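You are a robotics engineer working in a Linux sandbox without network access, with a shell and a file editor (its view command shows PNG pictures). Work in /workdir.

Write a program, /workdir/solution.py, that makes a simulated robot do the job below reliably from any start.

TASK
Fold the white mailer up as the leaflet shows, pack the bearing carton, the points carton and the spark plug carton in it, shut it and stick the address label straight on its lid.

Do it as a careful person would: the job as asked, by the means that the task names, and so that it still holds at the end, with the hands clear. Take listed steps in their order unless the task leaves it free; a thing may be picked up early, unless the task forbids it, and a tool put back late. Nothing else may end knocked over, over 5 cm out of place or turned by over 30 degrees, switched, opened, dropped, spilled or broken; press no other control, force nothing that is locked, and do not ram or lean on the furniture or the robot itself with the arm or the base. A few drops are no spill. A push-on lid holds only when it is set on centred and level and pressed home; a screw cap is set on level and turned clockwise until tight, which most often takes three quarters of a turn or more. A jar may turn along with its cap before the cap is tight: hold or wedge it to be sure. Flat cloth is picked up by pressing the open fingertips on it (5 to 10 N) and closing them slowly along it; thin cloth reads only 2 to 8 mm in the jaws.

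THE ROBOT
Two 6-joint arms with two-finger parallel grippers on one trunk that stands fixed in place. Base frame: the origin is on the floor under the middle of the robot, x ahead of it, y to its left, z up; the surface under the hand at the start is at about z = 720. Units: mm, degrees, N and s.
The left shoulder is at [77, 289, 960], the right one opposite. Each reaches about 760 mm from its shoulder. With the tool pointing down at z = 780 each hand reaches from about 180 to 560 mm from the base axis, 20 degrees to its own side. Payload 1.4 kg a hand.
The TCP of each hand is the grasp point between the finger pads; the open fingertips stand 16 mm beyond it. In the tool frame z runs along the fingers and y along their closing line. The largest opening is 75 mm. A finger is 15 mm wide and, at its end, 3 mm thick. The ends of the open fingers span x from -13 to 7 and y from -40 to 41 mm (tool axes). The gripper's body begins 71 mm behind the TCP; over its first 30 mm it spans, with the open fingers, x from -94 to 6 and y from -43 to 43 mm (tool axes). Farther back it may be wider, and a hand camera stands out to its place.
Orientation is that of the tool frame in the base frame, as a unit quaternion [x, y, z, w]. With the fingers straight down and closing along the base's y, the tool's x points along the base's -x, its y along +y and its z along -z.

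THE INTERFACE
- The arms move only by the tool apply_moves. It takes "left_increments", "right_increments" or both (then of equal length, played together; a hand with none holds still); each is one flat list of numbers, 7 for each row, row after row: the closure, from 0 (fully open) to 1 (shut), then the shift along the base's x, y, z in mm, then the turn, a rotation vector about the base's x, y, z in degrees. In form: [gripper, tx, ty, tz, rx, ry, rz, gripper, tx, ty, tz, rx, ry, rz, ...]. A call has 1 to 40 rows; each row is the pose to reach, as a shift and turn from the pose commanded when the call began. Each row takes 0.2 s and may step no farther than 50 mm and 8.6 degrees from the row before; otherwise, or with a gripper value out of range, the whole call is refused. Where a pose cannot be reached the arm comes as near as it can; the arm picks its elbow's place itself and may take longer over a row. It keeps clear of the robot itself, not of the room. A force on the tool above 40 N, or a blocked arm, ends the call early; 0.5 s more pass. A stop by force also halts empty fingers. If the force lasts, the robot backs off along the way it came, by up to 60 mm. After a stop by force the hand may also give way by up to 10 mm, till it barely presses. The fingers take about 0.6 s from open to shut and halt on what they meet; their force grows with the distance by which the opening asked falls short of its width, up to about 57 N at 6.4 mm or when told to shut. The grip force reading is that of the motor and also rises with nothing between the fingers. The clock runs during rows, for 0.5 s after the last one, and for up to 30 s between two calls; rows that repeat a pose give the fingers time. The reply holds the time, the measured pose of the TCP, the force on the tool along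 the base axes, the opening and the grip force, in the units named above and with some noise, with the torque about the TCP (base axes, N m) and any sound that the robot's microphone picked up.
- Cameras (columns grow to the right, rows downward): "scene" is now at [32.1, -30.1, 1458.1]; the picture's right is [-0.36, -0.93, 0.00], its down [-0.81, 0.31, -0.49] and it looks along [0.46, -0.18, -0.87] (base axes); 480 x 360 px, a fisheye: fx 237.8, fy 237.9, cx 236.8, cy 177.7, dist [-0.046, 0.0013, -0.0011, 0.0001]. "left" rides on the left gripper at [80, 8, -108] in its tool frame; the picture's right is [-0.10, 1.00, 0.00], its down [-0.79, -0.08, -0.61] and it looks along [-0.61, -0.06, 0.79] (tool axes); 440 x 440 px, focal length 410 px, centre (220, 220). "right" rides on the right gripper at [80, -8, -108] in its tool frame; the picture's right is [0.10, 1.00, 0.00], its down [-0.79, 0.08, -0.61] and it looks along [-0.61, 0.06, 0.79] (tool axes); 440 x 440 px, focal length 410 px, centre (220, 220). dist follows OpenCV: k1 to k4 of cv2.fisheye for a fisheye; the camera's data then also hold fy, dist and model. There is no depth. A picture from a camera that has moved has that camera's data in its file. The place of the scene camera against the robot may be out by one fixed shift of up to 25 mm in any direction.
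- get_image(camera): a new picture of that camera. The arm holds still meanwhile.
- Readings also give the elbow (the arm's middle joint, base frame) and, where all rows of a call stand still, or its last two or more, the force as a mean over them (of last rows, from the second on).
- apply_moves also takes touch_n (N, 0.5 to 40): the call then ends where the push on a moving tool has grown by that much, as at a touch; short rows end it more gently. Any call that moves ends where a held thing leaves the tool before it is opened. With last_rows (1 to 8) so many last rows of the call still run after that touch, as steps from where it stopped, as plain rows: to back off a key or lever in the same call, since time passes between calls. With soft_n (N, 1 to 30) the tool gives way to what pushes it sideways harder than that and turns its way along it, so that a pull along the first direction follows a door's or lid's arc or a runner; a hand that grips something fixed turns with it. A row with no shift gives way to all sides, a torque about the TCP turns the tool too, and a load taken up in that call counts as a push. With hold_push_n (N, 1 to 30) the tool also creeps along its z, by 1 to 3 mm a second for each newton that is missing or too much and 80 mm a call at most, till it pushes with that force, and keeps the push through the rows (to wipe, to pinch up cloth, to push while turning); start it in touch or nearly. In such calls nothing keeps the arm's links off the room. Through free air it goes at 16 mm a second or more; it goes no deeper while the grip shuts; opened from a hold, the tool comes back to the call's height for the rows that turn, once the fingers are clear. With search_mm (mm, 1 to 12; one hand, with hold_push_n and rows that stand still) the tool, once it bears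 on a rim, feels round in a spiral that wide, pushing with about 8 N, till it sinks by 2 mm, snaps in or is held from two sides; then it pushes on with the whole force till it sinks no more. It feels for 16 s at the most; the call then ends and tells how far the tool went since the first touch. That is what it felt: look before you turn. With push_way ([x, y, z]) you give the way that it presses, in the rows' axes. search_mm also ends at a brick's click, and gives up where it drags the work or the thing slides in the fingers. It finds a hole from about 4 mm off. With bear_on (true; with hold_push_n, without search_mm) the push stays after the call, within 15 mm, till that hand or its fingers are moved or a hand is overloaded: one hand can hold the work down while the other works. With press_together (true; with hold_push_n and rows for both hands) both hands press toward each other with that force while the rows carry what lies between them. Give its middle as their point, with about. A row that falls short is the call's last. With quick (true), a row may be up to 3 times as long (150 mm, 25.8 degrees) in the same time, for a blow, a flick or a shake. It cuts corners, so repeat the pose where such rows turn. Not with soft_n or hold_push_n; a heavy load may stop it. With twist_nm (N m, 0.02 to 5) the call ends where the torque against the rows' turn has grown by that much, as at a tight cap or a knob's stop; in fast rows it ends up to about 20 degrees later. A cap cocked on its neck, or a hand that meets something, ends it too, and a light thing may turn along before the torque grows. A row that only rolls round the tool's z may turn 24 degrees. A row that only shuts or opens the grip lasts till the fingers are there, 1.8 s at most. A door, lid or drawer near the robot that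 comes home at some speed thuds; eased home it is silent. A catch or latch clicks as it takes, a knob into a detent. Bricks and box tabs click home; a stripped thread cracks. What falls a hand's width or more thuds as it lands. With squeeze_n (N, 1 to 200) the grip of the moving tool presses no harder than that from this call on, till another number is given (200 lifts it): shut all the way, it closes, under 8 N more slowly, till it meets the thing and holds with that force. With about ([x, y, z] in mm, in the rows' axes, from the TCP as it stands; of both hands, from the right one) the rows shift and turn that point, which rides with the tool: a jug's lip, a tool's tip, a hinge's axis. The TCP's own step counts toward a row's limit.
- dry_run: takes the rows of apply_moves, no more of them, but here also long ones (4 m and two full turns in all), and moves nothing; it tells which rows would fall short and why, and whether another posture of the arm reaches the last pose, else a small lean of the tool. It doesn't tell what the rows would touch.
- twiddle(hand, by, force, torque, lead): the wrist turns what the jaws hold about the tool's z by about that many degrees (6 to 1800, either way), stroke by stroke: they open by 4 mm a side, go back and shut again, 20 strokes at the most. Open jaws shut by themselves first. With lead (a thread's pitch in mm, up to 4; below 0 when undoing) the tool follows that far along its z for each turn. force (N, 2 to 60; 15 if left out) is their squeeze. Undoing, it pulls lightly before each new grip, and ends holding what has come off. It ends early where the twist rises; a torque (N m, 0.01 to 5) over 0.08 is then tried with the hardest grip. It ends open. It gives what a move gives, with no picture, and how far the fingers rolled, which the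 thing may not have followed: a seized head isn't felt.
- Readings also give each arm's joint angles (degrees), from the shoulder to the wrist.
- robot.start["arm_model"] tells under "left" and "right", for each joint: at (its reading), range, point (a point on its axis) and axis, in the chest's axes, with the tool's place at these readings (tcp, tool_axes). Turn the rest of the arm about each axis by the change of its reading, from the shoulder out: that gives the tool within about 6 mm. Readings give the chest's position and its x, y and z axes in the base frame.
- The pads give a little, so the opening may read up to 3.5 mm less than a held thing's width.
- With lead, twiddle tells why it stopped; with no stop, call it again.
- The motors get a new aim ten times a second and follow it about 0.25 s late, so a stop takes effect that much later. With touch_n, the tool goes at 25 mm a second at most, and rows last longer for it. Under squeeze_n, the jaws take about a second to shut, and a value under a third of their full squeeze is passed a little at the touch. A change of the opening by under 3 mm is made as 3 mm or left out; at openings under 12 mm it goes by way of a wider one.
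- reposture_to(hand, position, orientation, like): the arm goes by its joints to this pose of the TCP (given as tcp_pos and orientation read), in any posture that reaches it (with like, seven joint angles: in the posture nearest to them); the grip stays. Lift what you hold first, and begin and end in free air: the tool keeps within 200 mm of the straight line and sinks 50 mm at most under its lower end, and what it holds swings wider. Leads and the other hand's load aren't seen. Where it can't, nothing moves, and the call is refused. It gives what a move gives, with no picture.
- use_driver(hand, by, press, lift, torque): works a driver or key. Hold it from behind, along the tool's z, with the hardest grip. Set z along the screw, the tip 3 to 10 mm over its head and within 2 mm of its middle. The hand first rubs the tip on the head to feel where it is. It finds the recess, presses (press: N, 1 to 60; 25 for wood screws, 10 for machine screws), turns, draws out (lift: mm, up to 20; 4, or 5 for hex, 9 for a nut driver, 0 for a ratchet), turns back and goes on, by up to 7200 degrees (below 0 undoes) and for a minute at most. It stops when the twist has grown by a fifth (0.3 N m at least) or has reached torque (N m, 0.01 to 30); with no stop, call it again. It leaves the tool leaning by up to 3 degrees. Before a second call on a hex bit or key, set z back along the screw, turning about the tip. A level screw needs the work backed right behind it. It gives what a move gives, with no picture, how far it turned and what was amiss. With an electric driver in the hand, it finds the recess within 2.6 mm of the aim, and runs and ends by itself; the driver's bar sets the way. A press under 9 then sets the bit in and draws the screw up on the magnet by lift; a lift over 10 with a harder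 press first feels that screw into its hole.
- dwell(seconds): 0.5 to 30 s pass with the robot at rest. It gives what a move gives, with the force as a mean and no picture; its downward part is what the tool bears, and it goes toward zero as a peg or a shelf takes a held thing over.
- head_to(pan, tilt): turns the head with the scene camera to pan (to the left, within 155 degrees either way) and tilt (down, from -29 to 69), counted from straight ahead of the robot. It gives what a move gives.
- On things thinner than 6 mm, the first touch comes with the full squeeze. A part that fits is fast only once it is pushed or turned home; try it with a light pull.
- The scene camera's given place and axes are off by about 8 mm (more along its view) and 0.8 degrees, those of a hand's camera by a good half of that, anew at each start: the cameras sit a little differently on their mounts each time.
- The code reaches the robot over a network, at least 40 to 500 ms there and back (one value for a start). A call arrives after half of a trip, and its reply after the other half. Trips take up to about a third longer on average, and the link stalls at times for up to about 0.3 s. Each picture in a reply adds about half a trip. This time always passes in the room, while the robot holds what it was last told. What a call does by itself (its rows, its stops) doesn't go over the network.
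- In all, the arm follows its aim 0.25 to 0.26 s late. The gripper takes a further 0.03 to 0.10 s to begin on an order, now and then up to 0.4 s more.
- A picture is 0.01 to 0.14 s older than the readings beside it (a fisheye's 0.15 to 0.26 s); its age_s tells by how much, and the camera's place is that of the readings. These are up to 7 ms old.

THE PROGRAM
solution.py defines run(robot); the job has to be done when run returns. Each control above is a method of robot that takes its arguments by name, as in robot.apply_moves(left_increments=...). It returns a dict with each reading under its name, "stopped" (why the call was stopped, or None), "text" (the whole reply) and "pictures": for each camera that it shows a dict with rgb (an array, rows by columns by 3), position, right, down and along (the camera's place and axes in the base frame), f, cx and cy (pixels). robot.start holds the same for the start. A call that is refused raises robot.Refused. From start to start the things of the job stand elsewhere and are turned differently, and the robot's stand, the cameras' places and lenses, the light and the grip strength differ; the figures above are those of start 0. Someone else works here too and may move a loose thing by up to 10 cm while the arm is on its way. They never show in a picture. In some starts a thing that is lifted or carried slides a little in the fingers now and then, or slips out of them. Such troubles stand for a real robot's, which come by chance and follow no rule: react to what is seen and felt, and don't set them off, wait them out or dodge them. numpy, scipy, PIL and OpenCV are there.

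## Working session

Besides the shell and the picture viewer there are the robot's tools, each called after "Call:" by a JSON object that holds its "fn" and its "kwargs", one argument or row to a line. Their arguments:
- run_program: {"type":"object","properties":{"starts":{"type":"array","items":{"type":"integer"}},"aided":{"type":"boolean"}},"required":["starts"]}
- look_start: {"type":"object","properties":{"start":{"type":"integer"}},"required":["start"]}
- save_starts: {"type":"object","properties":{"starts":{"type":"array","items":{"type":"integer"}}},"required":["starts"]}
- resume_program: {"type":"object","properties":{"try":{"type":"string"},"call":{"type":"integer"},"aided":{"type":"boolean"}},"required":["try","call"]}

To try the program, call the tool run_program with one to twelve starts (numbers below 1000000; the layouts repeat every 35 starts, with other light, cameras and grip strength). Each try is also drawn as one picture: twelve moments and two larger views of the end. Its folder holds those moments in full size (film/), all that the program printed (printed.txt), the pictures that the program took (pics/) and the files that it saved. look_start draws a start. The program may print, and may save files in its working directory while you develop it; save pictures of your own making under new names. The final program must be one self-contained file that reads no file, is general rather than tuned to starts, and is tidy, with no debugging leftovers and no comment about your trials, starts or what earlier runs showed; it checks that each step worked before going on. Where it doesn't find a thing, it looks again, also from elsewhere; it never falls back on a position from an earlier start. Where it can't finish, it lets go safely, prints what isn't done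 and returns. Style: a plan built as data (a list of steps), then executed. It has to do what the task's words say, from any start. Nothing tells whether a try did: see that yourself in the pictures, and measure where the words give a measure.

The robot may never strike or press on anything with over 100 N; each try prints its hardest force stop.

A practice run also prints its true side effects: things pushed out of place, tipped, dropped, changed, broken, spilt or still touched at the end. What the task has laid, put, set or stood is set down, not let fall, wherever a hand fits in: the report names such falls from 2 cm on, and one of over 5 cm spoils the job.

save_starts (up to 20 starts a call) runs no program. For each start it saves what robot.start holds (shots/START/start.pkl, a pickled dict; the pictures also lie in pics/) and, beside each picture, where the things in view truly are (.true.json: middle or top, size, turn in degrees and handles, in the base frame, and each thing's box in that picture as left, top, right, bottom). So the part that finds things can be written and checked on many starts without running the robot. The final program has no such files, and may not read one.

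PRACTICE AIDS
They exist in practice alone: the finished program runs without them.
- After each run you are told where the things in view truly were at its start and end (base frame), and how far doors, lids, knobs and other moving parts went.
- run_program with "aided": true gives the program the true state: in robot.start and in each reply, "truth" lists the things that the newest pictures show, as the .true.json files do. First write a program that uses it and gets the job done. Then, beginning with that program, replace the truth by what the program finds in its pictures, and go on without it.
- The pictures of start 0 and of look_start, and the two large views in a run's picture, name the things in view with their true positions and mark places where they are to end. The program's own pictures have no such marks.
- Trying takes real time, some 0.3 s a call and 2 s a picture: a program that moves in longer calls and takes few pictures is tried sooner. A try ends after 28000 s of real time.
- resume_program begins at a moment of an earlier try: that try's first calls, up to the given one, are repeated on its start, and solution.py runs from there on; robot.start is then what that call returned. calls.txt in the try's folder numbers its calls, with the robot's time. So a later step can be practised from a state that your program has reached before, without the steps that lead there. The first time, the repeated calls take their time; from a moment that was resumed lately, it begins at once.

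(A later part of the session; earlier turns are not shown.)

```bash
cd /workdir; cat src/e_place.py; cat src/k_plan.py
```

```text
# ---------------------------------------------------------------- making room

def box(left, right, front, back):
    return [(left, front), (right, front), (right, back), (left, back)]


class Station:
    """Where the mailer lies for a stage of the work: as near to a handy place as may be, with room for all that it
    and the low parts of the hands sweep, and with the table under it up to front. The farther left it lies, the more
    it is turned."""

    def __init__(self, x, y, most_y, turn, card, hands, front=45):
        self.x, self.y, self.most_y, self.turn, self.card = x, y, most_y, turn, card
        self.rim = np.vstack([edge_points(polygon, 8)[0] for polygon in card + hands])
        self.front = [(-60, -front, 0), (60, -front, 0)]

    def yaw(self, y):
        return -90 + self.turn * (y - self.y)

    def rating(self, job):
        """A function that tells how badly the mailer would lie at a frame."""
        room, inside = distance_to(job.clutter), distance_to(~job.table)

        def cost(frame):
            x, y = frame[:2, 3]
            lack, overhangs = max(0, 15 - room(apply(frame, self.rim)).min()), inside(apply(frame, self.front)).min() < 4
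            return np.square([(x - self.x) / 12, (y - self.y) / 50, wrap(yaw_of(frame) - self.yaw(y)) / 4, lack / 2, 10 * overhangs]).sum()
        return cost

    def place(self, job):
        farthest = max(self.x, int(GRID[job.table][:, 0].min()) - self.front[0][1] + 16)
        return min((on_table(x, y, self.yaw(y) + skew) for x, y, skew in product(
            range(farthest, self.x - 55, -6), range(self.y - 60, self.most_y + 1, 10), (-4, 0, 4))), key=self.rating(job))

    def suits(self, job):
        """Whether the mailer lies well enough where it is."""
        cost, best = self.rating(job), self.place(job)
        return cost(job.frame) < cost(best) + 2 or max(np.divide(gap(best, job.frame), (9, 3))) < 1


PRISING, FLAT = (Station(416, 20, 180, 0.12, [BLANK, box(-250, 250, -160, 70)], [box(0, 271, -135, 65)], front) for front in (114, 60))
LEFT_SIDE = Station(415, 10, 180, 0.08, [box(-275, 233, -125, 125)], [])
RIGHT_SIDE = Station(395, 10, 240, 0.03, [box(-110, 275, -125, 125)], [box(0, 303, -171, 186), box(0, 360, -156, 96)])
SHUTTING = Station(440, 0, 120, 0.0, [box(-150, 150, -100, 100)], [box(0, 195, -100, 130)])
STATIONS = (PRISING, FLAT, LEFT_SIDE, RIGHT_SIDE, SHUTTING)
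PIVOT = shift(0, 60)            # the middle of the flat blank


def drag_route(job, target):
    """Poses of the flat blank, a stroke apart, that take it to target past the things that can't be moved."""
    room = distance_to(job.clutter | (GRID[..., 0] < 120))
    rim = edge_points(BLANK, 12)[0]
    frame_at = lambda p: on_table(*p) @ inv(PIVOT)
    clear = lambda p: room(apply(frame_at(p), rim)).min()
    start, end = (np.r_[(T @ PIVOT)[:2, 3], yaw_of(T)] for T in (job.frame, target))
    needed, turn, routes = min(20, clear(start) - 3, clear(end) - 3), wrap(end[2] - start[2]), []
    for yaw in start[2] + np.array([turn, turn - 360 * np.sign(turn)]):
        routes.append([start, np.r_[end[:2], yaw]])
        routes += [[start, np.r_[x, y, start[2]], np.r_[x, y, yaw], np.r_[end[:2], yaw]]
                   for x in range(400, 501, 20) for y in range(0, 261, 20)]
    strokes = lambda a, b: max(np.linalg.norm((b - a)[:2]) / 110, abs(b - a)[2] / 45)
    for route in sorted(routes, key=lambda route: sum(map(strokes, route, route[1:])) + 0.01 * len(route)):
        legs = [(a, b) for a, b in zip(route, route[1:]) if strokes(a, b) > 0.12 or b is route[-1]]
        if all(clear(p) >= needed for a, b in legs for p in np.linspace(a, b, 2 + int(8 * strokes(a, b)))):
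            return [frame_at(p) for a, b in legs for p in np.linspace(a, b, 2 + int(strokes(a, b)))[1:]]
    raise Failed("there is no room to turn the mailer")


def between_frames(A, B, count):
    """Frames of the mailer, evenly from A to B."""
    return [blend(A @ PIVOT, B @ PIVOT, s) @ inv(PIVOT) for s in np.linspace(0, 1, count)]


def wipe(job, paths, force):
    """Presses shut fingertips on something flat, and draws it along their paths."""
    for arm, path in paths.items():
        job.swing_to(arm, Way(shift(z=45) @ path[0], 0))
    job.rig.move({arm: [shift(z=6) @ path[0]] for arm, path in paths.items()})
    job.rig.settle(*paths, within=1.5, tries=2)
    pulling = lambda last, T, share: Way(T, push=force * (share * unit((T - last)[:3, 3] + 1e-6) - UP), loose=UP)
    job.rig.move({arm: [path[0], Way(push=-force * UP)] for arm, path in paths.items()}, 40)
    job.rig.follow({arm: [pulling(*stretch, 0.54) for stretch in zip(path, path[1:])] + [pulling(*path[-2:], 0.43)] * 2
                    for arm, path in paths.items()}, most=0.43 * force, speed=60)
    #@ [brief(job,'dragged',a,'') for a in paths]
    job.rig.move({arm: [Way(push=-0.86 * force * UP), SLACK, shift(z=40) @ path[-1]] for arm, path in paths.items()})


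def drag(job, target):
    """One stroke: both hands press on the flat blank and slide it to target."""
    frames = between_frames(job.frame, target, 3 + int(max(np.divide(gap(job.frame @ PIVOT, target @ PIVOT), (20, 8)))))
    middle, on_top = frames[len(frames) // 2], distance_to(~job.table)
    points = np.array([(x, y, CARD) for x in range(-140, 141, 10) for y in range(-50 if job.angles else -100, 221, 10)
                       if cv2.pointPolygonTest(np.float32(BLANK), (x, y), True) > 13])
    points = points[np.minimum(on_top(apply(job.frame, points)), on_top(apply(target, points))) > 25]
    paths = {}
    for arm in job.arms:
        x, y, _ = (middle @ PIVOT)[:3, 3]
        astray = np.linalg.norm(apply(middle, points) - (np.clip(x, 350, 480), y + 145 * arm.side, TABLE), axis=1)
        cramped = np.maximum(350 - np.min([apply(T, points)[:, 0] for T in frames], 0), 0)
        point = points[(astray + 3 * cramped).argmin()]
        paths[arm] = [shift(*apply(T, point)) @ heading(-5 * arm.side, 72, 180) for T in frames]
    wipe(job, paths, 7)
    job.frame = target


def shove(job, arm, target):
    """Slides the mailer by its standing front wall."""
    jaws = lambda height=0: shift(-35, -62, 36 + height) @ heading(0, 75, 180)
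    job.swing(arm, Way(jaws(80), 40))
    job.confirm()
    job.move(arm, jaws(80), jaws())
    job.rig.settle(arm)
    job.rig.grip(arm, 0, 20)
    job.frame = target
    job.move(arm, jaws(), speed=50)
    job.rig.settle(arm)
    job.rig.grip(arm, 40)
    job.move(arm, jaws(80))


def bring(job, station):
    """Brings the mailer to a station, after taking the cartons out of its way and out of that of later stages."""
    for _ in range(16):
        job.park()
        job.locate()
        if job.angles.get("lid", 0) > 25:
            return
        flat, there, place = job.angles.get("front", 0) < 45, station.suits(job), station.place(job)
        route = [job.frame] + ([] if there else drag_route(job, place) if flat else [place])
        swept = [laid(T, polygon) for A, B in zip(route, route[1:] + route[-1:]) for T in between_frames(A, B, 8)
                 for polygon in (station.card if there or not flat else [BLANK])]
        for later in STATIONS[STATIONS.index(station):]:
            swept += [laid(T, polygon) for T in [later.place(job)] for polygon in later.card]
        if clear_cartons(job, footprint(swept)):
            continue
        if there:
            return
        if flat:
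            drag(job, route[1])
        else:
            shove(job, job.right if max(T[1, 3] for T in route) < 110 else job.left, place)
    raise Failed("the mailer doesn't get to its place")


# ---------------------------------------------------------------- the cartons

def reach_of(job, arm, grasp, width, obstacles):
    """How well a hand can come to a grasp: the least of its room to its limits and to the things round it."""
    room = arm.room(grasp, grasp @ shift(z=-70), shift(z=40) @ grasp)
    if room < 3:
        return room
    raised = shift(z=14) @ grasp
    return min(room, *(job.clearance(arm, arm.exact(T)[0], min(width + 24, OPEN), obstacles) for T in (raised, raised @ shift(z=-60))))


def packing_hand(job, carton, frame, obstacles):
    """The hand, and the carton's frame among its like turns, that serve best for packing it; and how well."""
    arm = job.left if frame[1, 3] > 0 else job.right
    grasp, width = carton.packing_grasp
    reach, turn = max((reach_of(job, arm, frame @ rz(turn) @ grasp, width, obstacles), turn) for turn in carton.like_turns())
    return arm, frame @ rz(turn), reach


def close_look(job, arm, carton, grasp):
    """The carton's frame as the hand sees it: on its way to the grasp or, where things are in that view, from above."""
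    view = copy(job.survey.tips[arm][0])
    things = job.things(carton)

    def hidden(pose):
        q, room = arm.exact(pose)
        view.pose = arm.camera(q, arm.errors)
        own = view.cover(carton.faces(carton.frame))
        return max((own & grown(view.cover(things), 6)).sum() / max(own.sum(), 1), 0.08) + 2 * (room < 3)

    above = [shift(*carton.frame[:3, 3] + 105 * UP) @ heading(azimuth, dip, 180) @ shift(10)
             for dip in (90, 105, 75) for azimuth in sorted(range(-90, 91, 30), key=abs)]
    job.swing_to(arm, Way(min([carton.frame @ grasp @ shift(z=-70)] + above, key=hidden), OPEN))
    job.rig.settle(arm, within=1.5, tries=2)
    view = job.look(arm)
    view.free = view.free * ~grown(view.cover(things), 3)
    seen = carton.find_at(view, carton.frame, 30, range(-24, 25, 6), 0.5)
    #@ if not globals().get('MOCK'): print('   close look [%d]'%job.rig.robot.n,carton.name,seen is not None and ((seen-carton.frame)[:3,3],round(wrap(yaw_of(seen)-yaw_of(carton.frame)),1)),carton.note,'hid %.2f'%hidden(carton.frame @ grasp @ shift(z=-70)))
    if seen is None or max(np.divide(gap(seen, carton.frame), (28, 22))) > 1:
        raise Moved("the %s isn't where it was" % carton.name)
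    return seen


def pick(job, arm, carton, grasp, width):
    """Takes a carton from the table, after a close look at it."""
    seen = close_look(job, arm, carton, grasp)
    if gap(arm.wanted, carton.frame @ grasp @ shift(z=-70))[0] > 5:
        job.swing_to(arm, seen @ grasp @ shift(z=-70))
    job.rig.move({arm: [Way(seen @ grasp @ shift(z=-35), min(width + 24, OPEN))]})
    job.rig.settle(arm)
    job.rig.move({arm: [seen @ grasp]}, 60)
    job.rig.settle(arm, tries=2)
    for squeeze in (11, 14, 17):
        #@ squeeze+=X.get('more',0)
        job.rig.grip(arm, 0, squeeze)
        job.rig.wait()
        #@ print('   gripped',squeeze,arm.opening,arm.grip_force)
        if arm.grip_force > 8:
            break
    check_held(arm, carton, width)
    job.held, arm.load = (arm, carton, grasp, width), max(carton.size) / 2
    job.rig.move({arm: [shift(z=22) @ seen @ grasp]}, 60)


def check_held(arm, carton, width):
    if not width - 6 < arm.opening < width + 3:
        raise Failed("the %s isn't in the fingers" % carton.name)


def set_down(job, frame, leeway=14):
    """Sets the held carton down at frame, or on what lies up to leeway higher."""
    arm, carton, grasp, width = job.held
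    job.rig.move({arm: [shift(z=7) @ frame @ grasp]}, 60)
    job.rig.wait()
    if (arm.tip - arm.wanted)[2, 3] < 6:
        job.rig.settle(arm)
    check_held(arm, carton, width)
    job.rig.move({arm: [shift(z=-2.5) @ frame @ grasp]}, 30)
    #@ print('   set down',(arm.tip - arm.wanted)[:3, 3])
    if (arm.tip - arm.wanted)[2, 3] > leeway:
        raise Failed("the %s doesn't get down" % carton.name)
    job.rig.grip(arm, width + 7)
    carton.frame, job.held, arm.load = frame, None, 0


def put_down(job, frame):
    """Carries the held carton low over the table to frame, and leaves it there."""
    arm, carton, grasp, width = job.held
    job.swing_to(arm, shift(z=22) @ frame @ grasp)
    set_down(job, frame)
    job.rig.move({arm: [Way(width=min(width + 24, OPEN)), shift(z=50) @ frame @ grasp]})


def free_places(job, carton, swept):
    """Frames for a carton, the handiest first, that are clear of the swept cells and suit the packing grasp."""
    obstacles = job.obstacles(carton)
    others = footprint(laid(c.frame, rectangle(*c.size[:2])) for c in job.cartons if c is not carton)
    rim = edge_points(rectangle(*carton.size[:2]), 10)[0]
    limits = [(distance_to(cells), least) for cells, least in ((swept, 40), (job.clutter, 45), (others, 45), (~job.table, 22))]
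    here = carton.frame[:3, 3]
    side = 1 if here[1] > 0 else -1
    spots = [(x, y, yaw) for x in range(260, 661, 20) for y in range(-600, 641, 20) for yaw in range(-40, 41, 20)]
    cost = lambda x, y, yaw: (0.4 * np.hypot(x - here[0], y - here[1]) + np.hypot(x - 420, y - 330 * side)
                              + abs(yaw - np.degrees(np.arctan2(y - 300 * side, x - 60))))
    places = (on_table(*spot) for spot in sorted(spots, key=lambda spot: cost(*spot)))
    places = (T for T in places if all(room(apply(T, rim)).min() > least for room, least in limits))
    places = islice((T for T in places if packing_hand(job, carton, T, obstacles)[2] > 8), 12)
    return [place @ rz(turn) for place in places for turn in carton.like_turns()]


def round_mailer(job):
    return footprint(laid(job.frame, polygon) for polygon in SHUTTING.card)


def put_back(job):
    """After a setback: sets the carton that is in the fingers down on the table again."""
    arm, carton, grasp, width = job.held
    check_held(arm, carton, width)
    job.rig.move({arm: [shift(z=max(TABLE + 90 - arm.wanted[2, 3], 0)) @ arm.wanted]}, 60)
    job.locate()
    obstacles = job.obstacles(carton)
    for place in free_places(job, carton, round_mailer(job) | footprint(laid(*face) for face in mailer_faces(job.frame, job.angles))):
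        if reach_of(job, arm, place @ grasp, width, obstacles) > 5:
            return put_down(job, place)


def good_grasps(job, carton, frame, obstacles):
    """The grasps of a carton at frame that a hand comes to with room to spare: merit, hand, grasp and width."""
    for arm, turn, dip, roll, ahead in product(job.arms, range(0, 360, 90), (90, 70, 55, 45), (0, 180), (0, -0.25)):
        grasp, width = carton.grasp(dip, ahead, turn, roll)
        reach = reach_of(job, arm, frame @ grasp, width, obstacles) if width < 65 else 0
        if reach > 6:
            yield min(reach, 12) + dip / 50 + 8 * ahead - width / 20 + arm.side * np.sign(frame[1, 3]), arm, grasp, width


def slide(job, carton, obstacles):
    """Draws a carton that no grasp reaches, with shut fingertips on its top, to where one does."""
    arm, rim = job.left if carton.frame[1, 3] > 0 else job.right, edge_points(rectangle(*carton.size[:2]), 10)[0]
    room = distance_to(job.clutter | ~job.table | footprint(laid(*face) for face in job.things(carton)))
    clear = lambda step: room(apply(carton.frame @ shift(*step), rim)).min()
    moves = [distance * np.array([cos(a), sin(a)]) for distance in (50, 80, 110, 140) for a in range(0, 360, 15)
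             if max(carton.size[2] * np.abs([cos(a), sin(a)]) / carton.size[:2]) < 0.72]
    moves = [step for step in moves if all(clear(s * step) >= min(clear(0 * step) - 2, 8) for s in np.linspace(0.2, 1, 9))]
    merits = [max(good_grasps(job, carton, carton.frame @ shift(*step), obstacles), default=(0,), key=lambda grasp: grasp[0])[0]
              - np.linalg.norm(step) / 50 for step in moves]
    touches = [rz(-yaw_of(carton.frame)) @ shift(z=carton.size[2]) @ heading(azimuth, dip, roll)
               for dip in (75, 60, 45, 35) for azimuth in sorted(range(-120, 121, 15), key=abs) for roll in (180, 0, 90, 270)]
    for k in np.argsort(merits)[::-1][:4]:
        reach = lambda touch: min(12, *(reach_of(job, arm, carton.frame @ shift(*s * moves[k]) @ touch, 0, obstacles) for s in (0, 1)))
        touch = max(touches, key=reach)
        #@ print('   slide',carton.name,carton.frame[:2,3],'->',(carton.frame@shift(*moves[k]))[:2,3],round(merits[k],1),round(reach(touch),1),(carton.frame@touch)[:3,2].round(2),(carton.frame@touch)[:3,0].round(2))
        if reach(touch) > 4:
            seen = close_look(job, arm, carton, touch)
            wipe(job, {arm: [seen @ shift(*s * moves[k]) @ touch for s in np.linspace(0, 1, 7)]}, 5)
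            carton.frame = seen @ shift(*moves[k])
            job.park(arm)
            carton.frame = job.find(carton.find, carton.name)
            return
    raise Failed("the %s is out of reach" % carton.name)


def move_aside(job, carton, swept):
    """Sets a carton down clear of the swept cells, and turned as the packing grasp needs."""
    obstacles = job.obstacles(carton)
    for _ in range(4):
        grasps = sorted(good_grasps(job, carton, carton.frame, obstacles), key=lambda option: -option[0])
        for (_, arm, grasp, width), place in product(grasps[:12], free_places(job, carton, swept) if grasps else []):
            if reach_of(job, arm, place @ grasp, width, obstacles) > 5:
                #@ print('   aside',carton.name,carton.frame[:2,3],round(yaw_of(carton.frame)),'->',place[:2,3],round(yaw_of(place)),arm.name,round(_),width)
                pick(job, arm, carton, grasp, width)
                return put_down(job, place)
        slide(job, carton, obstacles)
    raise Failed("there is no free place for the " + carton.name)


def clear_cartons(job, swept):
    """Moves one carton that lies in or at the swept cells, if there is one; tells whether it did."""
    room = distance_to(swept)
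    for carton in job.cartons:
        carton.frame = job.find(carton.find, carton.name)
    for carton in job.cartons:
        if room(laid(carton.frame, rectangle(*carton.size[:2]))).min() < 14:
            move_aside(job, carton, swept)
            return True
    return False


def is_packed(job, carton):
    job.locate()
    packed = carton.coloured(job.look(), footprint([laid(job.frame, box(-85, 85, -55, 55))]))[0] > 0.12
    if packed:
        job.cartons.remove(carton)
    return packed


def pack(job, carton):
    carton.frame = job.find(carton.find, carton.name)
    arm, frame, reach = packing_hand(job, carton, carton.frame, job.obstacles(carton))
    if reach < 5:
        move_aside(job, carton, round_mailer(job))
        arm, frame, reach = packing_hand(job, carton, carton.frame, job.obstacles(carton))
    grasp, width = carton.packing_grasp
    carton.frame = frame
    pick(job, arm, carton, grasp, width)
    over = lambda x, y, z: job.frame @ shift(x, y, z) @ rz(90) @ grasp
    (x, y), beside = carton.slot, -175 * arm.side
    job.swing_to(arm, over(beside, -35, 25))
    job.locate()
    check_held(arm, carton, width)
    job.rig.move({arm: [over(beside, -35, 76), over(x, min(y, 0), 76)]}, 100)
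    job.confirm(keep=6)
    job.rig.move({arm: [over(x, y, 70)]}, 100)
    job.rig.settle(arm, within=1.5, tries=2)
    set_down(job, job.frame @ shift(x, y, CARD) @ rz(90), 30)
    #@ brief(job,'set',arm,arm.name)
    job.rig.move({arm: [over(x, y, 66), over(x, min(y, 0), 76), over(beside, -35, 90)]}, 100)
    job.stand_off(arm)


# ---------------------------------------------------------------- the plan

class Step:
    """One step of the job: what to do, where the mailer lies for it, and how to tell that it worked.

    bends gives, for each crease that the step moves, its usual angle afterwards, and the least and most allowed.
    """

    def __init__(self, title, action, *arguments, bends=None, check=None, at=None, tries=3):
        self.title, self.action, self.arguments = title, action, arguments
        self.bends, self.check, self.at, self.tries = bends or {}, check, at, tries
        self.usual = {name: angles[0] for name, angles in self.bends.items()}

    def do(self, job):
        if self.at:
            bring(job, self.at)
        self.action(job, *self.arguments)
        job.angles.update(self.usual)
        if self.at or self.bends:
            job.locate(*self.bends)
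        for name, (_, *limits) in self.bends.items():
            if limits and not limits[0] <= job.angles[name] <= limits[1]:
                raise Failed("the %s stands at %.0f degrees" % (name, job.angles[name]))
        if self.check and not self.check(job, *self.arguments):
            raise Failed("it isn't seen to be done")


def look_round(job):
    job.rig.call("head_to", **HEAD)
    job.frame = job.sight_blank()[0]
    job.map_table()


def learn_errors(job, count):
    job.calibrate(count)
    job.map_table()


def side_steps(arm, station):
    side = arm.name
    return [Step("fold the %s ears in" % side, fold_ears, arm, at=station,
                 bends={side + " front ear": (92, 40, 120), side + " back ear": (92, 40, 120),
                        "front": (90, 74, 110), "back": (90, 74, 110)}),
            Step("roll the %s wall over" % side, fold_side, arm, at=station,
                 bends={side + " outer": (90, 80, 100), side + " top": (80,), side + " inner": (100, 60, 160)})]


def make_plan(job):
    left, right = job.arms
    return [
        Step("find the things", look_round),
        Step("check the arms and cameras", learn_errors, 9),
        Step("lay the mailer ready", learn_errors, 7, at=PRISING),
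        Step("lift the right wall's edge", prise_side, right, at=PRISING, tries=6),
        Step("lift the left wall's edge", prise_side, left, at=PRISING, tries=6),
        Step("lift the front wall's edge", prise_front, left, at=PRISING, tries=6),
        Step("fold the front wall up", fold_front, left, at=FLAT,
             bends={"left front ear": (-30,), "right front ear": (-30,), "front": (84, 68, 110)}),
        Step("lift the left wing's edge", prise_wing, left, at=FLAT, tries=6),
        Step("fold the back wall up", fold_back, left, at=FLAT,
             bends={"left wing": (5,), "left back ear": (-20,), "right back ear": (-20,), "back": (85, 68, 110), "lid": (0,)}),
        *side_steps(left, LEFT_SIDE),
        *side_steps(right, RIGHT_SIDE),
        *[Step("pack the " + carton.name, pack, carton, at=SHUTTING, check=is_packed, tries=6) for carton in job.cartons],
        Step("fold the left wing in", fold_wing, left, at=SHUTTING, bends={"left wing": (103, 93, 160)}),
        Step("fold the right wing in", fold_wing, right, at=SHUTTING, bends={"right wing": (103, 93, 160)}),
        Step("fold the tuck in", fold_tuck, right, at=SHUTTING, bends={"lid": (-5,), "tuck": (58, 35, 110)}),
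        Step("shut the lid", shut_lid, right, at=SHUTTING, check=partial(lid_is_down, 62)),
        Step("press the lid home", press_lid, right, check=partial(lid_is_down, 84)),
        Step("take the label", peel_label, right),
        Step("lay the label on the lid", stick_label, right, tries=6),
        Step("press the label down", rub_label, right, check=label_is_on)]


def let_go(job, for_good=False):
    """Brings both hands clear, whatever they were doing. A carton in the fingers is set down first; the label is
    kept unless it is for good."""
    keeper = job.right if job.pinch and not for_good else None
    acts = [job.relax] + [partial(put_back, job)] * bool(job.held) + [partial(leave_label, job, job.right)] * bool(job.pinch and for_good)
    for arm in sorted(job.arms, key=lambda arm: -arm.wanted[2, 3]):
        if arm is not keeper:
            acts += [partial(open_up, job, arm), partial(job.draw_back, arm, 70, speed=50)]
        acts += [partial(job.park, arm)]
    for act in acts:
        try:
            act()
        except (Failed, job.rig.robot.Refused):
            for arm in job.arms:
                arm.goal = arm.q.copy()
    job.held = None


def open_up(job, arm):
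    arm.load = 0
    job.rig.grip(arm, min(arm.opening + 16, OPEN))


def carry_out(job, step):
    """Tries a step till it works. After a setback the hands let go, and the step goes on from what is then seen."""
    before, disturbed = {name: job.angles.get(name, 0.0) for name in step.bends}, False
    for job.setbacks in range(step.tries):
        try:
            if disturbed and step.bends:
                job.locate(*step.bends, guesses=(before, step.usual))
            if not (disturbed and step.check and step.check(job, *step.arguments)):
                step.do(job)
            return True
        except (Failed, job.rig.robot.Refused) as trouble:
            print("Trouble as I tried to %s: %s." % (step.title, trouble))
            #@ if not globals().get('MOCK'): show(job,'trouble','scene','left','right')
            #@ if STRICT and not isinstance(trouble,Moved) and not re.search('slipped|in the fingers',str(trouble)): return False
            disturbed = disturbed or not isinstance(trouble, Moved)
            let_go(job)
    return False


def run(robot):
    job = Job(robot)
    plan = make_plan(job)
    for number, step in enumerate(plan):
        if not carry_out(job, step):
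            if job.pinch:
                let_go(job, for_good=True)
            print("Not done: " + "; ".join(step.title for step in plan[number:]) + ".")
            return
    job.park()
    print("The mailer is folded, packed, shut and labelled.")
```

```bash
cd /workdir; cat src/e_job.py; cat src/b_arm.py
```

```text
# ---------------------------------------------------------------- the robot at the table

HEAD = dict(pan=0.0, tilt=58.0)
CREASES = {      # how far each kind may have sprung since it was last seen, and the angles that it may stand at
    "front": (4, 0, 100), "back": (4, 0, 100), "lid": (5, -60, 100), "tuck": (6, 0, 140), "ear": (10, -60, 100),
    "wing": (8, -30, 140), "inner": (6, 0, 110), "outer": (2, 0, 100), "top": (3, 0, 100)}


def face_points(faces, step=12.0):
    """Points on the edges of faces, and on the lines from there to their middles."""
    rims = [apply(T, np.vstack([edge_points(polygon, min(step, np.ptp(polygon, axis=0).max() - 1))[0],
                                np.c_[polygon, np.zeros(len(polygon))]])) for T, polygon in faces]
    return np.vstack([np.linspace(rim, rim.mean(0), 3, endpoint=False).reshape(-1, 3) for rim in rims])


def footprint(polygons):
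    """The cells of the map that some outlines cover."""
    mask = np.zeros(GRID.shape[:2], np.uint8)
    for polygon in polygons:
        cv2.fillPoly(mask, [np.round(cell(polygon) * 8).astype(np.int32)], 1, shift=3)
    return mask > 0


def laid(T, polygon):
    return apply(T, np.c_[polygon, np.zeros(len(polygon))])


def distance_to(cells):
    """A function that gives how far points lie from some cells of the map."""
    distances = PITCH * np.minimum(cv2.distanceTransform((~cells).astype(np.uint8), cv2.DIST_L2, 5), 200)
    return lambda points: sample(distances, cell(points))


class Job:
    """The robot, and what it knows of the things on the table."""

    def __init__(self, robot):
        self.rig = Rig(robot)
        self.left, self.right = self.arms = self.rig.arms
        self.survey = Survey(self.arms)
        self.masks = {}             # where each hand's open fingers leave its camera's view free
        self.frame = None           # the mailer's
        self.angles = {}            # of its creases that have been bent
        self.cartons = list_cartons()       # those that are still on the table
        self.label = None           # its frame on the feeder
        self.table = self.tall = self.clutter = np.zeros(GRID.shape[:2], bool)
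        self.scene = None, None     # the count of calls when the newest scene picture was taken, and that picture
        self.held = None            # the hand, the carton in it, the grasp and the carton's width there
        self.pinch = None           # while the label is in the fingers: their slant and the camera's side
        self.setbacks = 0           # how often the present step has failed
        self.firmer = {}            # for each hand and edge that has slipped, the factor on the next squeeze
        self.backdrop = 1.0         # where the scene camera has the bare table behind the mailer

    def other(self, arm):
        return self.right if arm is self.left else self.left

    def nearer(self, arm):
        """This arm or, if the mailer lies well over on the other one's side, that one."""
        return arm if self.frame[1, 3] * arm.side > -25 else self.other(arm)

    # Looking

    def look(self, arm=None):
        """A picture from an arm's camera or from the scene camera, with its corrected pose."""
        name = arm.name if arm else "scene"
        if not arm and self.scene[0] == self.rig.calls:
            return copy(self.scene[1])
        self.rig.wait()
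        view = View(self.rig.call("get_image", camera=name)["pictures"][name])
        if arm:
            view.given, view.pose = arm.q, arm.camera(arm.q, arm.errors)
            view.free = self.masks.get(arm, view.free)
        else:
            view.given, view.pose = view.pose, view.pose @ nudge(self.survey.scene_error)
        for seen in self.arms:
            if seen is not arm:
                view.hide(*seen.body(seen.q, seen.opening))
        #@ log_view(self,view,name)
        if not arm:
            self.scene = self.rig.calls, view
        return copy(view)

    def locate(self, *unsure, guesses=({},)):
        """Finds the mailer anew, and the angles of its creases; those named may stand at any angle."""
        for attempt in range(2):
            view = self.look()
            view.free = view.free * self.backdrop
            frame, angles, share = max((self.fit(view, self.frame, unsure, {**self.angles, **guess}) for guess in guesses),
                                       key=lambda fit: fit[2])
            if share < 0.92:
                frame, angles, share = self.fit(view, frame, unsure, angles)
            if share < 0.85:
                other = seek(view, [(np.clip(2 * view.card, 0, 1), lambda T: mailer_faces(T, self.angles))],
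                             self.frame, 126, range(-35, 36, 5), 6.0)
                frame, angles, share = max((frame, angles, share), self.fit(view, other, unsure), key=lambda fit: fit[2])
            #@ log_locate(self,frame,angles,share,unsure)
            if share > 0.55:
                self.frame, self.angles = frame, angles
                return
            self.park()
        raise Failed("the mailer isn't seen as it should be")

    def fit(self, view, frame, unsure, angles=None):
        angles = dict(angles or self.angles)
        for _ in range(2 if unsure else 1):
            for name in unsure:
                angles[name] = best_angle(view, frame, angles, name, np.arange(*CREASES[name.split()[-1]][1:], 8.0))
                angles[name] = best_angle(view, frame, angles, name, angles[name] + np.arange(-6, 7, 2.0))
            frame, angles, share = fit_mailer(view, frame, angles, {name: CREASES[name.split()[-1]][0] for name in angles})
        return frame, angles, share

    def confirm(self, keep=0):
        """With a hand on its way to the mailer: checks that it still lies there. A change under keep is put down to
        the hand in the picture."""
        before = self.frame
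        self.locate()
        if max(np.divide(gap(before, self.frame), (15, 6))) > 1:
            raise Moved("the mailer has been moved")
        if (np.multiply(gap(before, self.frame), (1, 2)) < keep).all():
            self.frame = before

    def find(self, finder, what):
        """Looks for a thing with the scene camera, then with the hands' cameras from round the table."""
        where = grown(self.table, -4)
        frame = finder(self.look(), where)
        if frame is None:
            self.park()
            frame = finder(self.look(), where)
        for arm in self.arms:
            for x, y, azimuth in ((330, 430, 60), (470, 400, 20), (420, 220, 0)):
                if frame is None:
                    self.swing_to(arm, Way(shift(x, y * arm.side, TABLE + 280) @ heading(azimuth * arm.side, 95, 180), OPEN))
                    frame = finder(self.look(arm), where)
            if frame is None:
                self.park(arm)
        if frame is None:
            raise Failed("the %s isn't found" % what)
        return frame

    def map_table(self):
        """Finds the table and all that stands on it."""
        self.park()
        view = self.look()
        self.table = find_table(view)
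        self.label = self.find(find_label, "label")
        for carton in self.cartons:
            carton.frame = self.find(carton.find, carton.name)
        loose = grown(view.cover(blank_faces(self.frame) + [f for c in self.cartons for f in c.faces(c.frame)]), 4)
        feeder = view.cover(feeder_faces(self.label) + label_faces(self.label))
        other = grown((view.foreign > 0.6) & ~loose & (view.free > 0), -1)
        self.tall = grown(grown(view.plan(other & ~grown(feeder, 4)) > 0.5, -2) & grown(self.table, -8), 3)
        self.clutter = self.tall | footprint(laid(*face) for face in feeder_faces(self.label) + label_faces(self.label))
        top = view.cover([(shift(z=TABLE), cv2.convexHull(np.float32(GRID[self.table][:, :2]))[:, 0])])
        self.backdrop = 1.0 - grown(other | (feeder > 0) | (top == 0), 2)
        #@ log_map(self,view)

    # Moving through free air

    def things(self, but=None):
        """The faces of the mailer, the feeder and the cartons on the table."""
        faces = mailer_faces(self.frame, self.angles)[::2] if self.frame is not None else []
        if self.label is not None:
            faces += feeder_faces(self.label) + label_faces(self.label) + label_faces(shift(z=14) @ self.label)
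        for carton in self.cartons:
            faces += carton.faces(carton.frame) if carton is not but and carton.frame is not None else []
        return faces

    def obstacles(self, but=None):
        faces, rim = self.things(but), GRID[self.tall & ~grown(self.tall, -1)][::3]
        return cKDTree(np.vstack([rim + (0.15 * z, 0, TABLE + z) for z in range(10, 300, 30)] + ([face_points(faces)] if faces else [[UP]])))

    def clearance(self, arm, q, width, obstacles, load=0.0):
        """How far an arm, with a load of some radius in its fingers, keeps from the things, the table and the other arm."""
        middles, radii = arm.body(q, width)
        other = self.other(arm)
        others, sizes = other.body(other.goal, other.width)
        tip = arm.tip_at(q)[:3, 3]
        return min((obstacles.query(middles)[0] - radii).min(), (middles[:, 2] - radii).min() - TABLE,
                   (np.linalg.norm(middles[:, None] - others, axis=2) - radii[:, None] - sizes).min(),
                   obstacles.query(tip)[0] - load)

    def swing_to(self, arm, way):
        """Takes a hand by its joints to a pose, over whatever stands between."""
        way, obstacles = as_way(way), self.obstacles(self.held and self.held[1])
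        width = max(arm.width, way.width or 0)
        clear = lambda q: self.clearance(arm, q, width, obstacles, arm.load)
        end = arm.solve(way.tip)
        ends, routes = [(arm.tip_at(q), clear(q)) for q in (arm.goal, end)], []
        needed = lambda q: min(16, *(room - 3 + 0.25 * gap(arm.tip_at(q), T)[0] for T, room in ends))
        for rise in (0, 25, 50, 90, 140, 200):
            level = min(arm.wanted[2, 3], way.tip[2, 3]) + rise
            try:
                route = [arm.solve(shift(z=max(level - T[2, 3], rise / 2)) @ T) for T in (arm.wanted, way.tip) if rise] + [end]
            except Failed:
                continue
            routes.append((min(clear(q) - needed(q) for a, b in zip([arm.goal] + route, route)
                               for q in np.linspace(a, b, 3 + int(np.abs(b - a).max() / 6))), route))
            if routes[-1][0] >= 0:
                break
        spare, route = max(routes, key=lambda found: found[0] - len(found[1]) * 0.1)
        #@ if spare<0: print('   tight swing',arm.name,round(spare),way.tip[:3,3].round(),[round(e[1]) for e in ends])
        self.rig.move({arm: [Way(joints=q) for q in route[:-1]] + [Way(width=way.width, joints=end)]}, 120 if arm.load else 200)
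        if arm.adrift and not arm.load and clear(end) > 30:
            self.rig.anchor(arm)

    def park(self, *arms):
        for arm in arms or sorted(self.arms, key=lambda arm: -arm.wanted[2, 3]):
            rest = tool((230, 500 * arm.side, 930), -UP, rotate(rz(45 * arm.side), (-1, 0, 0)))
            if gap(arm.wanted, rest)[0] > 5:
                self.swing_to(arm, rest)

    # Paths at the mailer are given in its frame and as for the left hand; the right hand mirrors them.

    def placed(self, paths):
        return {arm: [as_way(way).placed(self.frame, arm.side) for way in ways] for arm, ways in paths.items()}

    def handiest(self, arm, choices, ways_for):
        """The first of some choices whose ways a hand reaches with room to spare, or else the one with the most room."""
        return max(choices, key=lambda choice: min(8, arm.room(*(way.tip for way in self.placed({arm: ways_for(choice)})[arm]))))

    def downward(self, arm, point, azimuth):
        """A steep heading, toward azimuth if it can be, with which a hand reaches a point of the mailer."""
        headings = [heading(a, dip, 180) for dip in (78, 64, 50) for a in (azimuth, 40)]
        return self.handiest(arm, headings, lambda T: [Way(shift(*point) @ shift(z=z) @ T) for z in (0, 40)])

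    def move(self, arm, *ways, **options):
        self.rig.move(self.placed({arm: ways}), **options)

    def follow(self, arm, *ways, **options):
        self.rig.follow(self.placed({arm: ways}), **options)

    def swing(self, arm, way):
        self.swing_to(arm, self.placed({arm: [way]})[arm][0])

    def draw_back(self, arm, distance, **options):
        self.rig.move({arm: [SLACK, arm.wanted @ shift(z=-distance)]}, **options)

    def stand_off(self, *arms):
        """Takes hands to where they wait beside the mailer without hiding it."""
        for arm in arms:
            self.swing_to(arm, shift(330, np.clip(self.frame[1, 3], -40, 120) + 370 * arm.side, TABLE + 190)
                          @ heading(15 * arm.side, 80, 180))

    def relax(self):
        """Takes the push off both hands, and leaves them where they are."""
        for arm in self.arms:
            arm.goal, arm.push, arm.extra = arm.q.copy(), np.zeros(6), np.zeros(3)
            self.rig.move({arm: [SLACK]})

    # Calibration

    def survey_poses(self, arm, count):
        """Varied poses, well over the table, from which a hand's camera sees the blank."""
        random, poses, obstacles = np.random.default_rng(len(self.survey.sightings)), [], self.obstacles()
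        while len(poses) < count:
            T = rz(random.uniform(-80, 20) * arm.side) @ ry(180 - random.uniform(-20, 45)) @ rx(random.uniform(-25, 25))
            T = T @ rz(random.uniform(-100, 100))
            camera = T @ inv(TIP) @ arm.lens
            target = apply(self.frame, [random.uniform(-130, 130), random.uniform(-60, 170), 0])
            T[:3, 3] = target - rotate(camera, [0, -0.2, 1]) * random.uniform(230, 340) - camera[:3, 3]
            q, room = arm.exact(T)
            if room > 12 and camera[2, 2] < -0.55 and T[2, 3] > TABLE + 115 and T[0, 3] > 230:
                if self.clearance(arm, q, OPEN, obstacles) > 45:
                    poses.append(q)
        route = [arm.goal]
        while poses:
            route.append(poses.pop(int(np.argmin([np.abs(q - route[-1]).max() for q in poses]))))
        return route[1:]

    def sight_blank(self):
        """Finds the flat blank with the scene camera."""
        self.park()
        view = self.look()
        frame, share = find_blank(view)
        if share < 0.55:
            raise Failed("the flat mailer isn't found")
        return frame, view

    def calibrate(self, count):
        """Learns the errors of the arms and cameras from pictures of the blank where it lies now."""
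        survey = self.survey
        self.frame, scene = self.sight_blank()
        survey.places.append([*self.frame[:2, 3], yaw_of(self.frame)])
        survey.add(None, scene, scene.given, *match_blank(scene, self.frame, 3)[:2])
        for arm in self.arms:
            views = []
            for q in self.survey_poses(arm, count):
                self.swing_to(arm, Way(arm.tip_at(q), OPEN))
< truncated lines 289-389 >
...ue (N mm) wanted at the fingertips
        self.extra = np.zeros(3)        # the part of that force that keeps them on their path
        self.width = min(self.opening, OPEN)
        self.load = 0.0                 # how far what it holds stands out from the fingertips
        self.adrift = False             # whether a row that fell short has left the aim unsure

    def read(self, reply):
        if self.name + "_joint angles" in reply:
            self.q = np.delete(np.array(reply[self.name + "_joint angles"], float), 2)
            self.opening = reply[self.name + "_opening"]
            self.grip_force = reply[self.name + "_finger_force"]
            self.force = np.array(reply.get(self.name + "_mean force", reply[self.name + "_force"]), float)

    def bent(self, q, errors):
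        """How far the links stand from the readings q."""
        T, points, axes = chain(self.side, q)
        weights = ((8.0, apply(T, [-35, 0, -120]), 6), (10.0, (points[2] + points[3]) / 2, 3), (5.0, points[3], 3))
        load = sum((np.arange(6) < reach) * (axes * np.cross(at - points, -newtons * UP)).sum(1)
                   for newtons, at, reach in weights) / 1000
        return errors[ZERO] + errors[SAG] * load + errors[GEAR] * (q - [30, 25, 90, 50, 90, 0]) / 60

    def foot(self, errors):
        shoulder = shift(60, 300 * self.side, 960)
        return shoulder @ nudge(errors[FOOT]) @ inv(shoulder)

    def tcp(self, q, errors):
        return self.foot(errors) @ chain(self.side, q + self.bent(q, errors))[0]

    def camera(self, q, errors):
        return self.tcp(q, errors) @ self.lens @ nudge(errors[MOUNT])

    def tip_at(self, q):
        return self.tcp(q, self.errors) @ TIP

    @property
    def tip(self):
        torque = np.radians(self.aim - self.lead - self.q) * STIFFNESS
        return self.tip_at(self.q - YIELD * self.errors[SAG] * torque)

    @property
    def wanted(self):
        return self.tip_at(self.goal)

    def exact(self, tip):
        """The readings at which the fingertips truly have this pose, and the room left to the limits and the trunk."""
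        true, room = joints_for(self.side, inv(self.foot(self.errors)) @ tip @ inv(TIP))
        q = true - self.bent(true - self.errors[ZERO], self.errors)
        q = true - self.bent(q, self.errors)
        return q, min(room, (q - JOINT_RANGE[:, 0]).min(), (JOINT_RANGE[:, 1] - q).min(), *off_deck(self.side, q))

    def room(self, *tips):
        return min(self.exact(tip)[1] for tip in tips)

    def solve(self, tip, push=np.zeros(6)):
        """The readings that bring the fingertips to this pose or, with the least lean, to its place."""
        q, room = self.exact(tip)
        give = self.give(q, push)
        low, high = JOINT_RANGE[:, 0] + 3 - np.minimum(give, 0), JOINT_RANGE[:, 1] - 3 - np.maximum(give, 0)
        on_deck = lambda q: np.minimum(off_deck(self.side, q + give) - 3, 0)
        if room > 3 and (low < q).all() and (q < high).all() and not on_deck(q).any():
            return q

        def misses(q):
            T = self.tip_at(q)
            return np.r_[(T - tip)[:3, 3], 0.15 * rotvec(T @ inv(tip)), on_deck(q)]

        fit = least_squares(misses, np.clip(q, low + 0.1, high - 0.1), bounds=(low, high), ftol=1e-3, max_nfev=15)
        if np.linalg.norm(fit.fun) > 0.15 * MOST_LEAN:
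            raise Failed("the %s hand can't reach %s" % (self.name, tip[:3, 3].round()))
        #@ LEANS.append((self.name,np.linalg.norm(fit.fun)/0.15))
        return fit.x

    def body(self, q, width):
        """Balls that cover the arm and its hand: their middles and radii."""
        T, points, axes = chain(self.side, q + self.bent(q, self.errors))
        hand = np.array([(x, y * s + width / 2 * s * (z > -60), z, r) for x, y, z, r in HAND for s in (-1, 1)])
        fore = points[3] - points[2]
        crook = points[2] + 0.057 * fore + 0.231 * np.cross(fore, axes[2])
        links = [np.linspace((*a, r), (*b, r), count) for a, b, r, count in (
            (points[1], points[2], 42, 8), (crook, points[3], 38, 9), (points[3], points[4], 38, 3),
            (points[4], points[4] + 66 * self.side * axes[4], 38, 3))]
        balls = np.vstack([np.c_[apply(T, hand[:, :3]), hand[:, 3]], *links])
        return apply(self.foot(self.errors), balls[:, :3]), balls[:, 3]

    def give(self, q, push):
        """How far the joints' aim has to lie beyond q for the fingertips to push with this force and torque."""
        T, points, axes = chain(self.side, q)
        torque = (axes * (np.cross((T @ TIP)[:3, 3] - points, push[:3]) + push[3:])).sum(1) / 1000
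        return np.degrees(torque / STIFFNESS) + YIELD * self.errors[SAG] * torque

    def stride(self, begin, end):
        return gap(chain(self.side, begin)[0], chain(self.side, end)[0])

    def increments(self, rows):
        """Rows of (joint aims, opening) as apply_moves takes them."""
        origin, flat = chain(self.side, self.aim)[0], []
        for aim, width in rows:
            T = chain(self.side, aim)[0]
            flat += [1 - width / OPEN, *(T[:3, 3] - origin[:3, 3]), *rotvec(T @ inv(origin))]
        return [float(v) for v in flat]

    def fall_short(self, before, report):
        """A row that is out of reach leaves the aim on the way to it from the row before. Gives the distance left."""
        missing = np.array(re.search(r"short by ([\d.]+) mm and ([\d.]+)", report).groups(), float)
        share = missing @ (1, 3) / max(np.dot(self.stride(before, self.aim), (1, 3)), 1e-6)
        self.aim, self.adrift = self.aim + min(share, 1) * (before - self.aim), True
        return missing @ (1, 3)

    def softness(self):
        """How far the fingertips give way, in mm for each newton, as a 3 x 3 matrix."""
        return np.array([self.tip_at(self.goal + self.give(self.goal, push))[:3, 3] - self.wanted[:3, 3]
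                         for push in np.eye(6)[:3]]).T


class Way:
    """A stretch of one hand's motion: where it ends, and its opening and push there.

    Along the direction loose, Rig.follow lets the push alone rule.
    """

    def __init__(self, tip=None, width=None, push=None, joints=None, loose=(0, 0, 0)):
        self.tip, self.width, self.joints, self.loose = tip, width, joints, np.array(loose, float)
        self.push = None if push is None else np.r_[push, np.zeros(6 - len(push))]

    def placed(self, frame, side):
        """This Way, given in frame, in the base frame; for side -1 its mirror image."""
        T = frame @ np.diag([side, 1, 1, 1])
        tip = None if self.tip is None else T @ self.tip @ np.diag([1, side, 1, 1])
        push = None if self.push is None else np.r_[rotate(T, self.push[:3]), side * rotate(T, self.push[3:])]
        return Way(tip, self.width, push, self.joints, rotate(T, self.loose))


def as_way(step):
    return step if isinstance(step, Way) else Way(step)


SLACK = Way(push=(0, 0, 0))


class Rig:
    """The robot's two arms, moved so that the true fingertips follow given paths."""

    def __init__(self, robot):
        self.robot = robot
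        self.left, self.right = Arm("left", robot.start), Arm("right", robot.start)
        self.arms = (self.left, self.right)
        self.heard, self.calls = "", 0
        self.jolts = []                 # the counts of calls at the last stops by force

    def call(self, control, **arguments):
        self.calls += 1
        reply = getattr(self.robot, control)(**arguments)
        for arm in self.arms:
            arm.read(reply)
        self.heard += str(reply.get("heard") or "")
        return reply

    def wait(self, seconds=0.5):
        self.resume(self.call("dwell", seconds=seconds)["stopped"])

    def send(self, aims, **options):
        """Plays rows of (joint aims, opening) for one or both arms."""
        arms, rows = list(aims), list(zip(*aims.values()))
        while rows:
            played = [(0, [(arm.aim, arm.width) for arm in arms])]          # each with the count of rows done by then
            for number, row in enumerate(rows):
                last = played[-1][1]
                size = max(max(np.divide(arm.stride(a[0], b[0]), (45, 7.5))) for arm, a, b in zip(arms, last, row))
                played += [(number + (s == 1), [(a[0] + s * (b[0] - a[0]), b[1]) for a, b in zip(last, row)])
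                           for s in np.linspace(0, 1, int(size) + 2)[1:]]
            played = played[:41]
            reply = self.call("apply_moves", **options, **{
                arm.name + "_increments": arm.increments([row[k] for _, row in played[1:]]) for k, arm in enumerate(arms)})
            short = {arm: reply[key] for arm in arms for key in reply if key.startswith(arm.name + " hand out of reach")}
            ended = re.search(r"row (\d+)", reply["stopped"] or "".join(short.values()))
            played = played[:1 + int(ended.group(1))] if ended else played
            for arm, end in zip(arms, played[-1][1]):
                arm.aim, arm.width = end
            self.resume(reply["stopped"])
            for arm, report in () if reply["stopped"] else short.items():
                if arm.fall_short(played[-2][1][arms.index(arm)][0], report) > (60 if arm.push.any() else 22):
                    raise Failed("a pose is out of reach: " + report)
            rows = rows[max(played[-1][0], bool(short)):]

    def resume(self, stop):
        """A stop makes both arms slack. After a passing jolt, they take up their aims again, gently."""
        if stop:
            #@ print('   stop dev',*[(a.name[0],a.aim-a.q,np.round(gap(a.tip_at(a.aim),a.tip_at(a.q))),a.q.round()) for a in self.arms])
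            aims = {arm: [(q, arm.width) for q in np.linspace(arm.q, arm.aim, 8)[1:]] for arm in self.arms}
            for arm in self.arms:
                arm.aim, arm.adrift = arm.q.copy(), False
            if "left the tool" not in stop:
                self.jolts = [call for call in self.jolts if call > self.calls - 8] + [self.calls]
                if "blocked" in stop or len(self.jolts) > 2:
                    raise Failed("a move was cut short: " + stop)
            self.send(aims)

    def anchor(self, arm):
        """Gives a free hand its pose outright, so that its aim is sure again."""
        T = chain(arm.side, arm.goal)[0]
        self.call("reposture_to", hand=arm.name, position=T[:3, 3].tolist(), like=np.insert(arm.goal, 2, 0).tolist(),
                  orientation=Rotation.from_matrix(T[:3, :3]).as_quat().tolist())
        arm.aim, arm.lead, arm.adrift = arm.goal, np.zeros(6), False

    def grip(self, arm, width, squeeze=200):
        self.send({arm: [(arm.aim, width)]}, squeeze_n=squeeze)
        self.wait()

    def move(self, paths, speed=120.0, **options):
        """Moves one or both hands through lists of Ways, stretch by stretch in step."""
        paths = {arm: list(map(as_way, ways)) for arm, ways in paths.items()}
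        aims = {arm: [] for arm in paths}
        state = {arm: (arm.goal, arm.width, arm.push, arm.lead) for arm in paths}
        for k in range(max(map(len, paths.values()))):
            ways = {arm: ways[k] if k < len(ways) else Way() for arm, ways in paths.items()}
            count = max(self.rows_for(arm, state[arm], way, speed) for arm, way in ways.items())
            for arm, way in ways.items():
                q0, width0, push0, lead = state[arm]
                width = width0 if way.width is None else way.width
                push = push0 if way.push is None else way.push
                q, begin = q0, arm.tip_at(q0)
                notches = max(1, abs(width - width0) // 3.2)            # the jaws make no smaller steps
                for s in np.arange(1, count + 1) / count:
                    last, pushing = q, push0 + s * (push - push0)
                    if way.joints is not None:
                        q = q0 + s * (way.joints - q0)
                    else:
                        q = arm.solve(begin if way.tip is None else blend(begin, way.tip, s), pushing)
                    lead, give = np.clip(lead + 12 * (q - last), -FRICTION, FRICTION), arm.give(q, pushing)
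                    #@ LOADS.append((arm.name,round(np.abs(give[3:]).max(),1),round(np.abs(give[:3]).max(),1)))
                    aims[arm].append((q + lead + give, width0 + np.floor(s * notches) / notches * (width - width0)))
                state[arm] = q, width, push, lead
        for arm in paths:
            arm.goal, _, arm.push, arm.lead = state[arm]
            arm.extra = arm.extra * arm.push.any()
        self.send(aims, **options)

    def follow(self, paths, most=6.0, speed=80.0, **options):
        """As move, but with up to so many newtons more, where the work holds the fingertips off their path."""
        for k in range(max(map(len, paths.values()))):
            step = {}
            for arm, ways in paths.items():
                way = as_way(ways[min(k, len(ways) - 1)])
                firm = np.eye(3) - np.outer(way.loose, way.loose)
                extra = firm @ (arm.extra + 0.8 * np.linalg.solve(
                    firm @ arm.softness() @ firm + np.eye(3), (arm.wanted - arm.tip)[:3, 3]))
                arm.extra = extra * min(1.0, most / max(np.linalg.norm(extra), 1e-6))
                step[arm] = [Way(way.tip, way.width, np.r_[arm.extra, 0, 0, 0] + (0 if way.push is None else way.push))]
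            self.move(step, speed, **options)

    @staticmethod
    def rows_for(arm, state, way, speed):
        q0, width, push, _ = state
        begin = arm.tip_at(q0)
        end = way.tip if way.tip is not None else begin if way.joints is None else arm.tip_at(way.joints)
        distance, angle = gap(begin, end)
        swing = np.abs(arm.exact(end)[0] - q0).max()
        rows = max(distance / (0.2 * speed), max(angle, swing) / min(0.05 * speed, 5.0))
        if way.joints is not None:
            rows = max(rows, np.abs(way.joints - q0)[:3].sum() / (0.025 * speed))
        if way.width is not None:
            rows = max(rows, abs(way.width - width) / (0.4 * speed))
        if way.push is not None:
            rows = max(rows, np.linalg.norm((way.push - push) / [2, 2, 2, 150, 150, 150]))
        return max(1, int(np.ceil(rows)))

    def settle(self, *arms, within=0.8, tries=4):
        """Trims the aim of free hands till the readings are the wanted ones."""
        for _ in range(tries):
            self.wait()
            aims = {}
            for arm in arms:
                distance, angle = gap(arm.tip, arm.wanted)
                if distance > within or angle > within:
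                    miss = arm.goal - arm.q
                    onward = np.sign(miss) == np.sign(arm.lead)
                    trimmed = np.where(onward, arm.lead + miss, np.sign(miss) * 0.85 * FRICTION)
                    arm.lead = np.where(np.abs(miss) > 0.12, np.clip(trimmed, -3, 3), arm.lead)
                    aims[arm] = [(arm.goal + arm.lead + arm.give(arm.goal, arm.push), arm.width)]
            if not aims:
                return
            self.send(aims)
```

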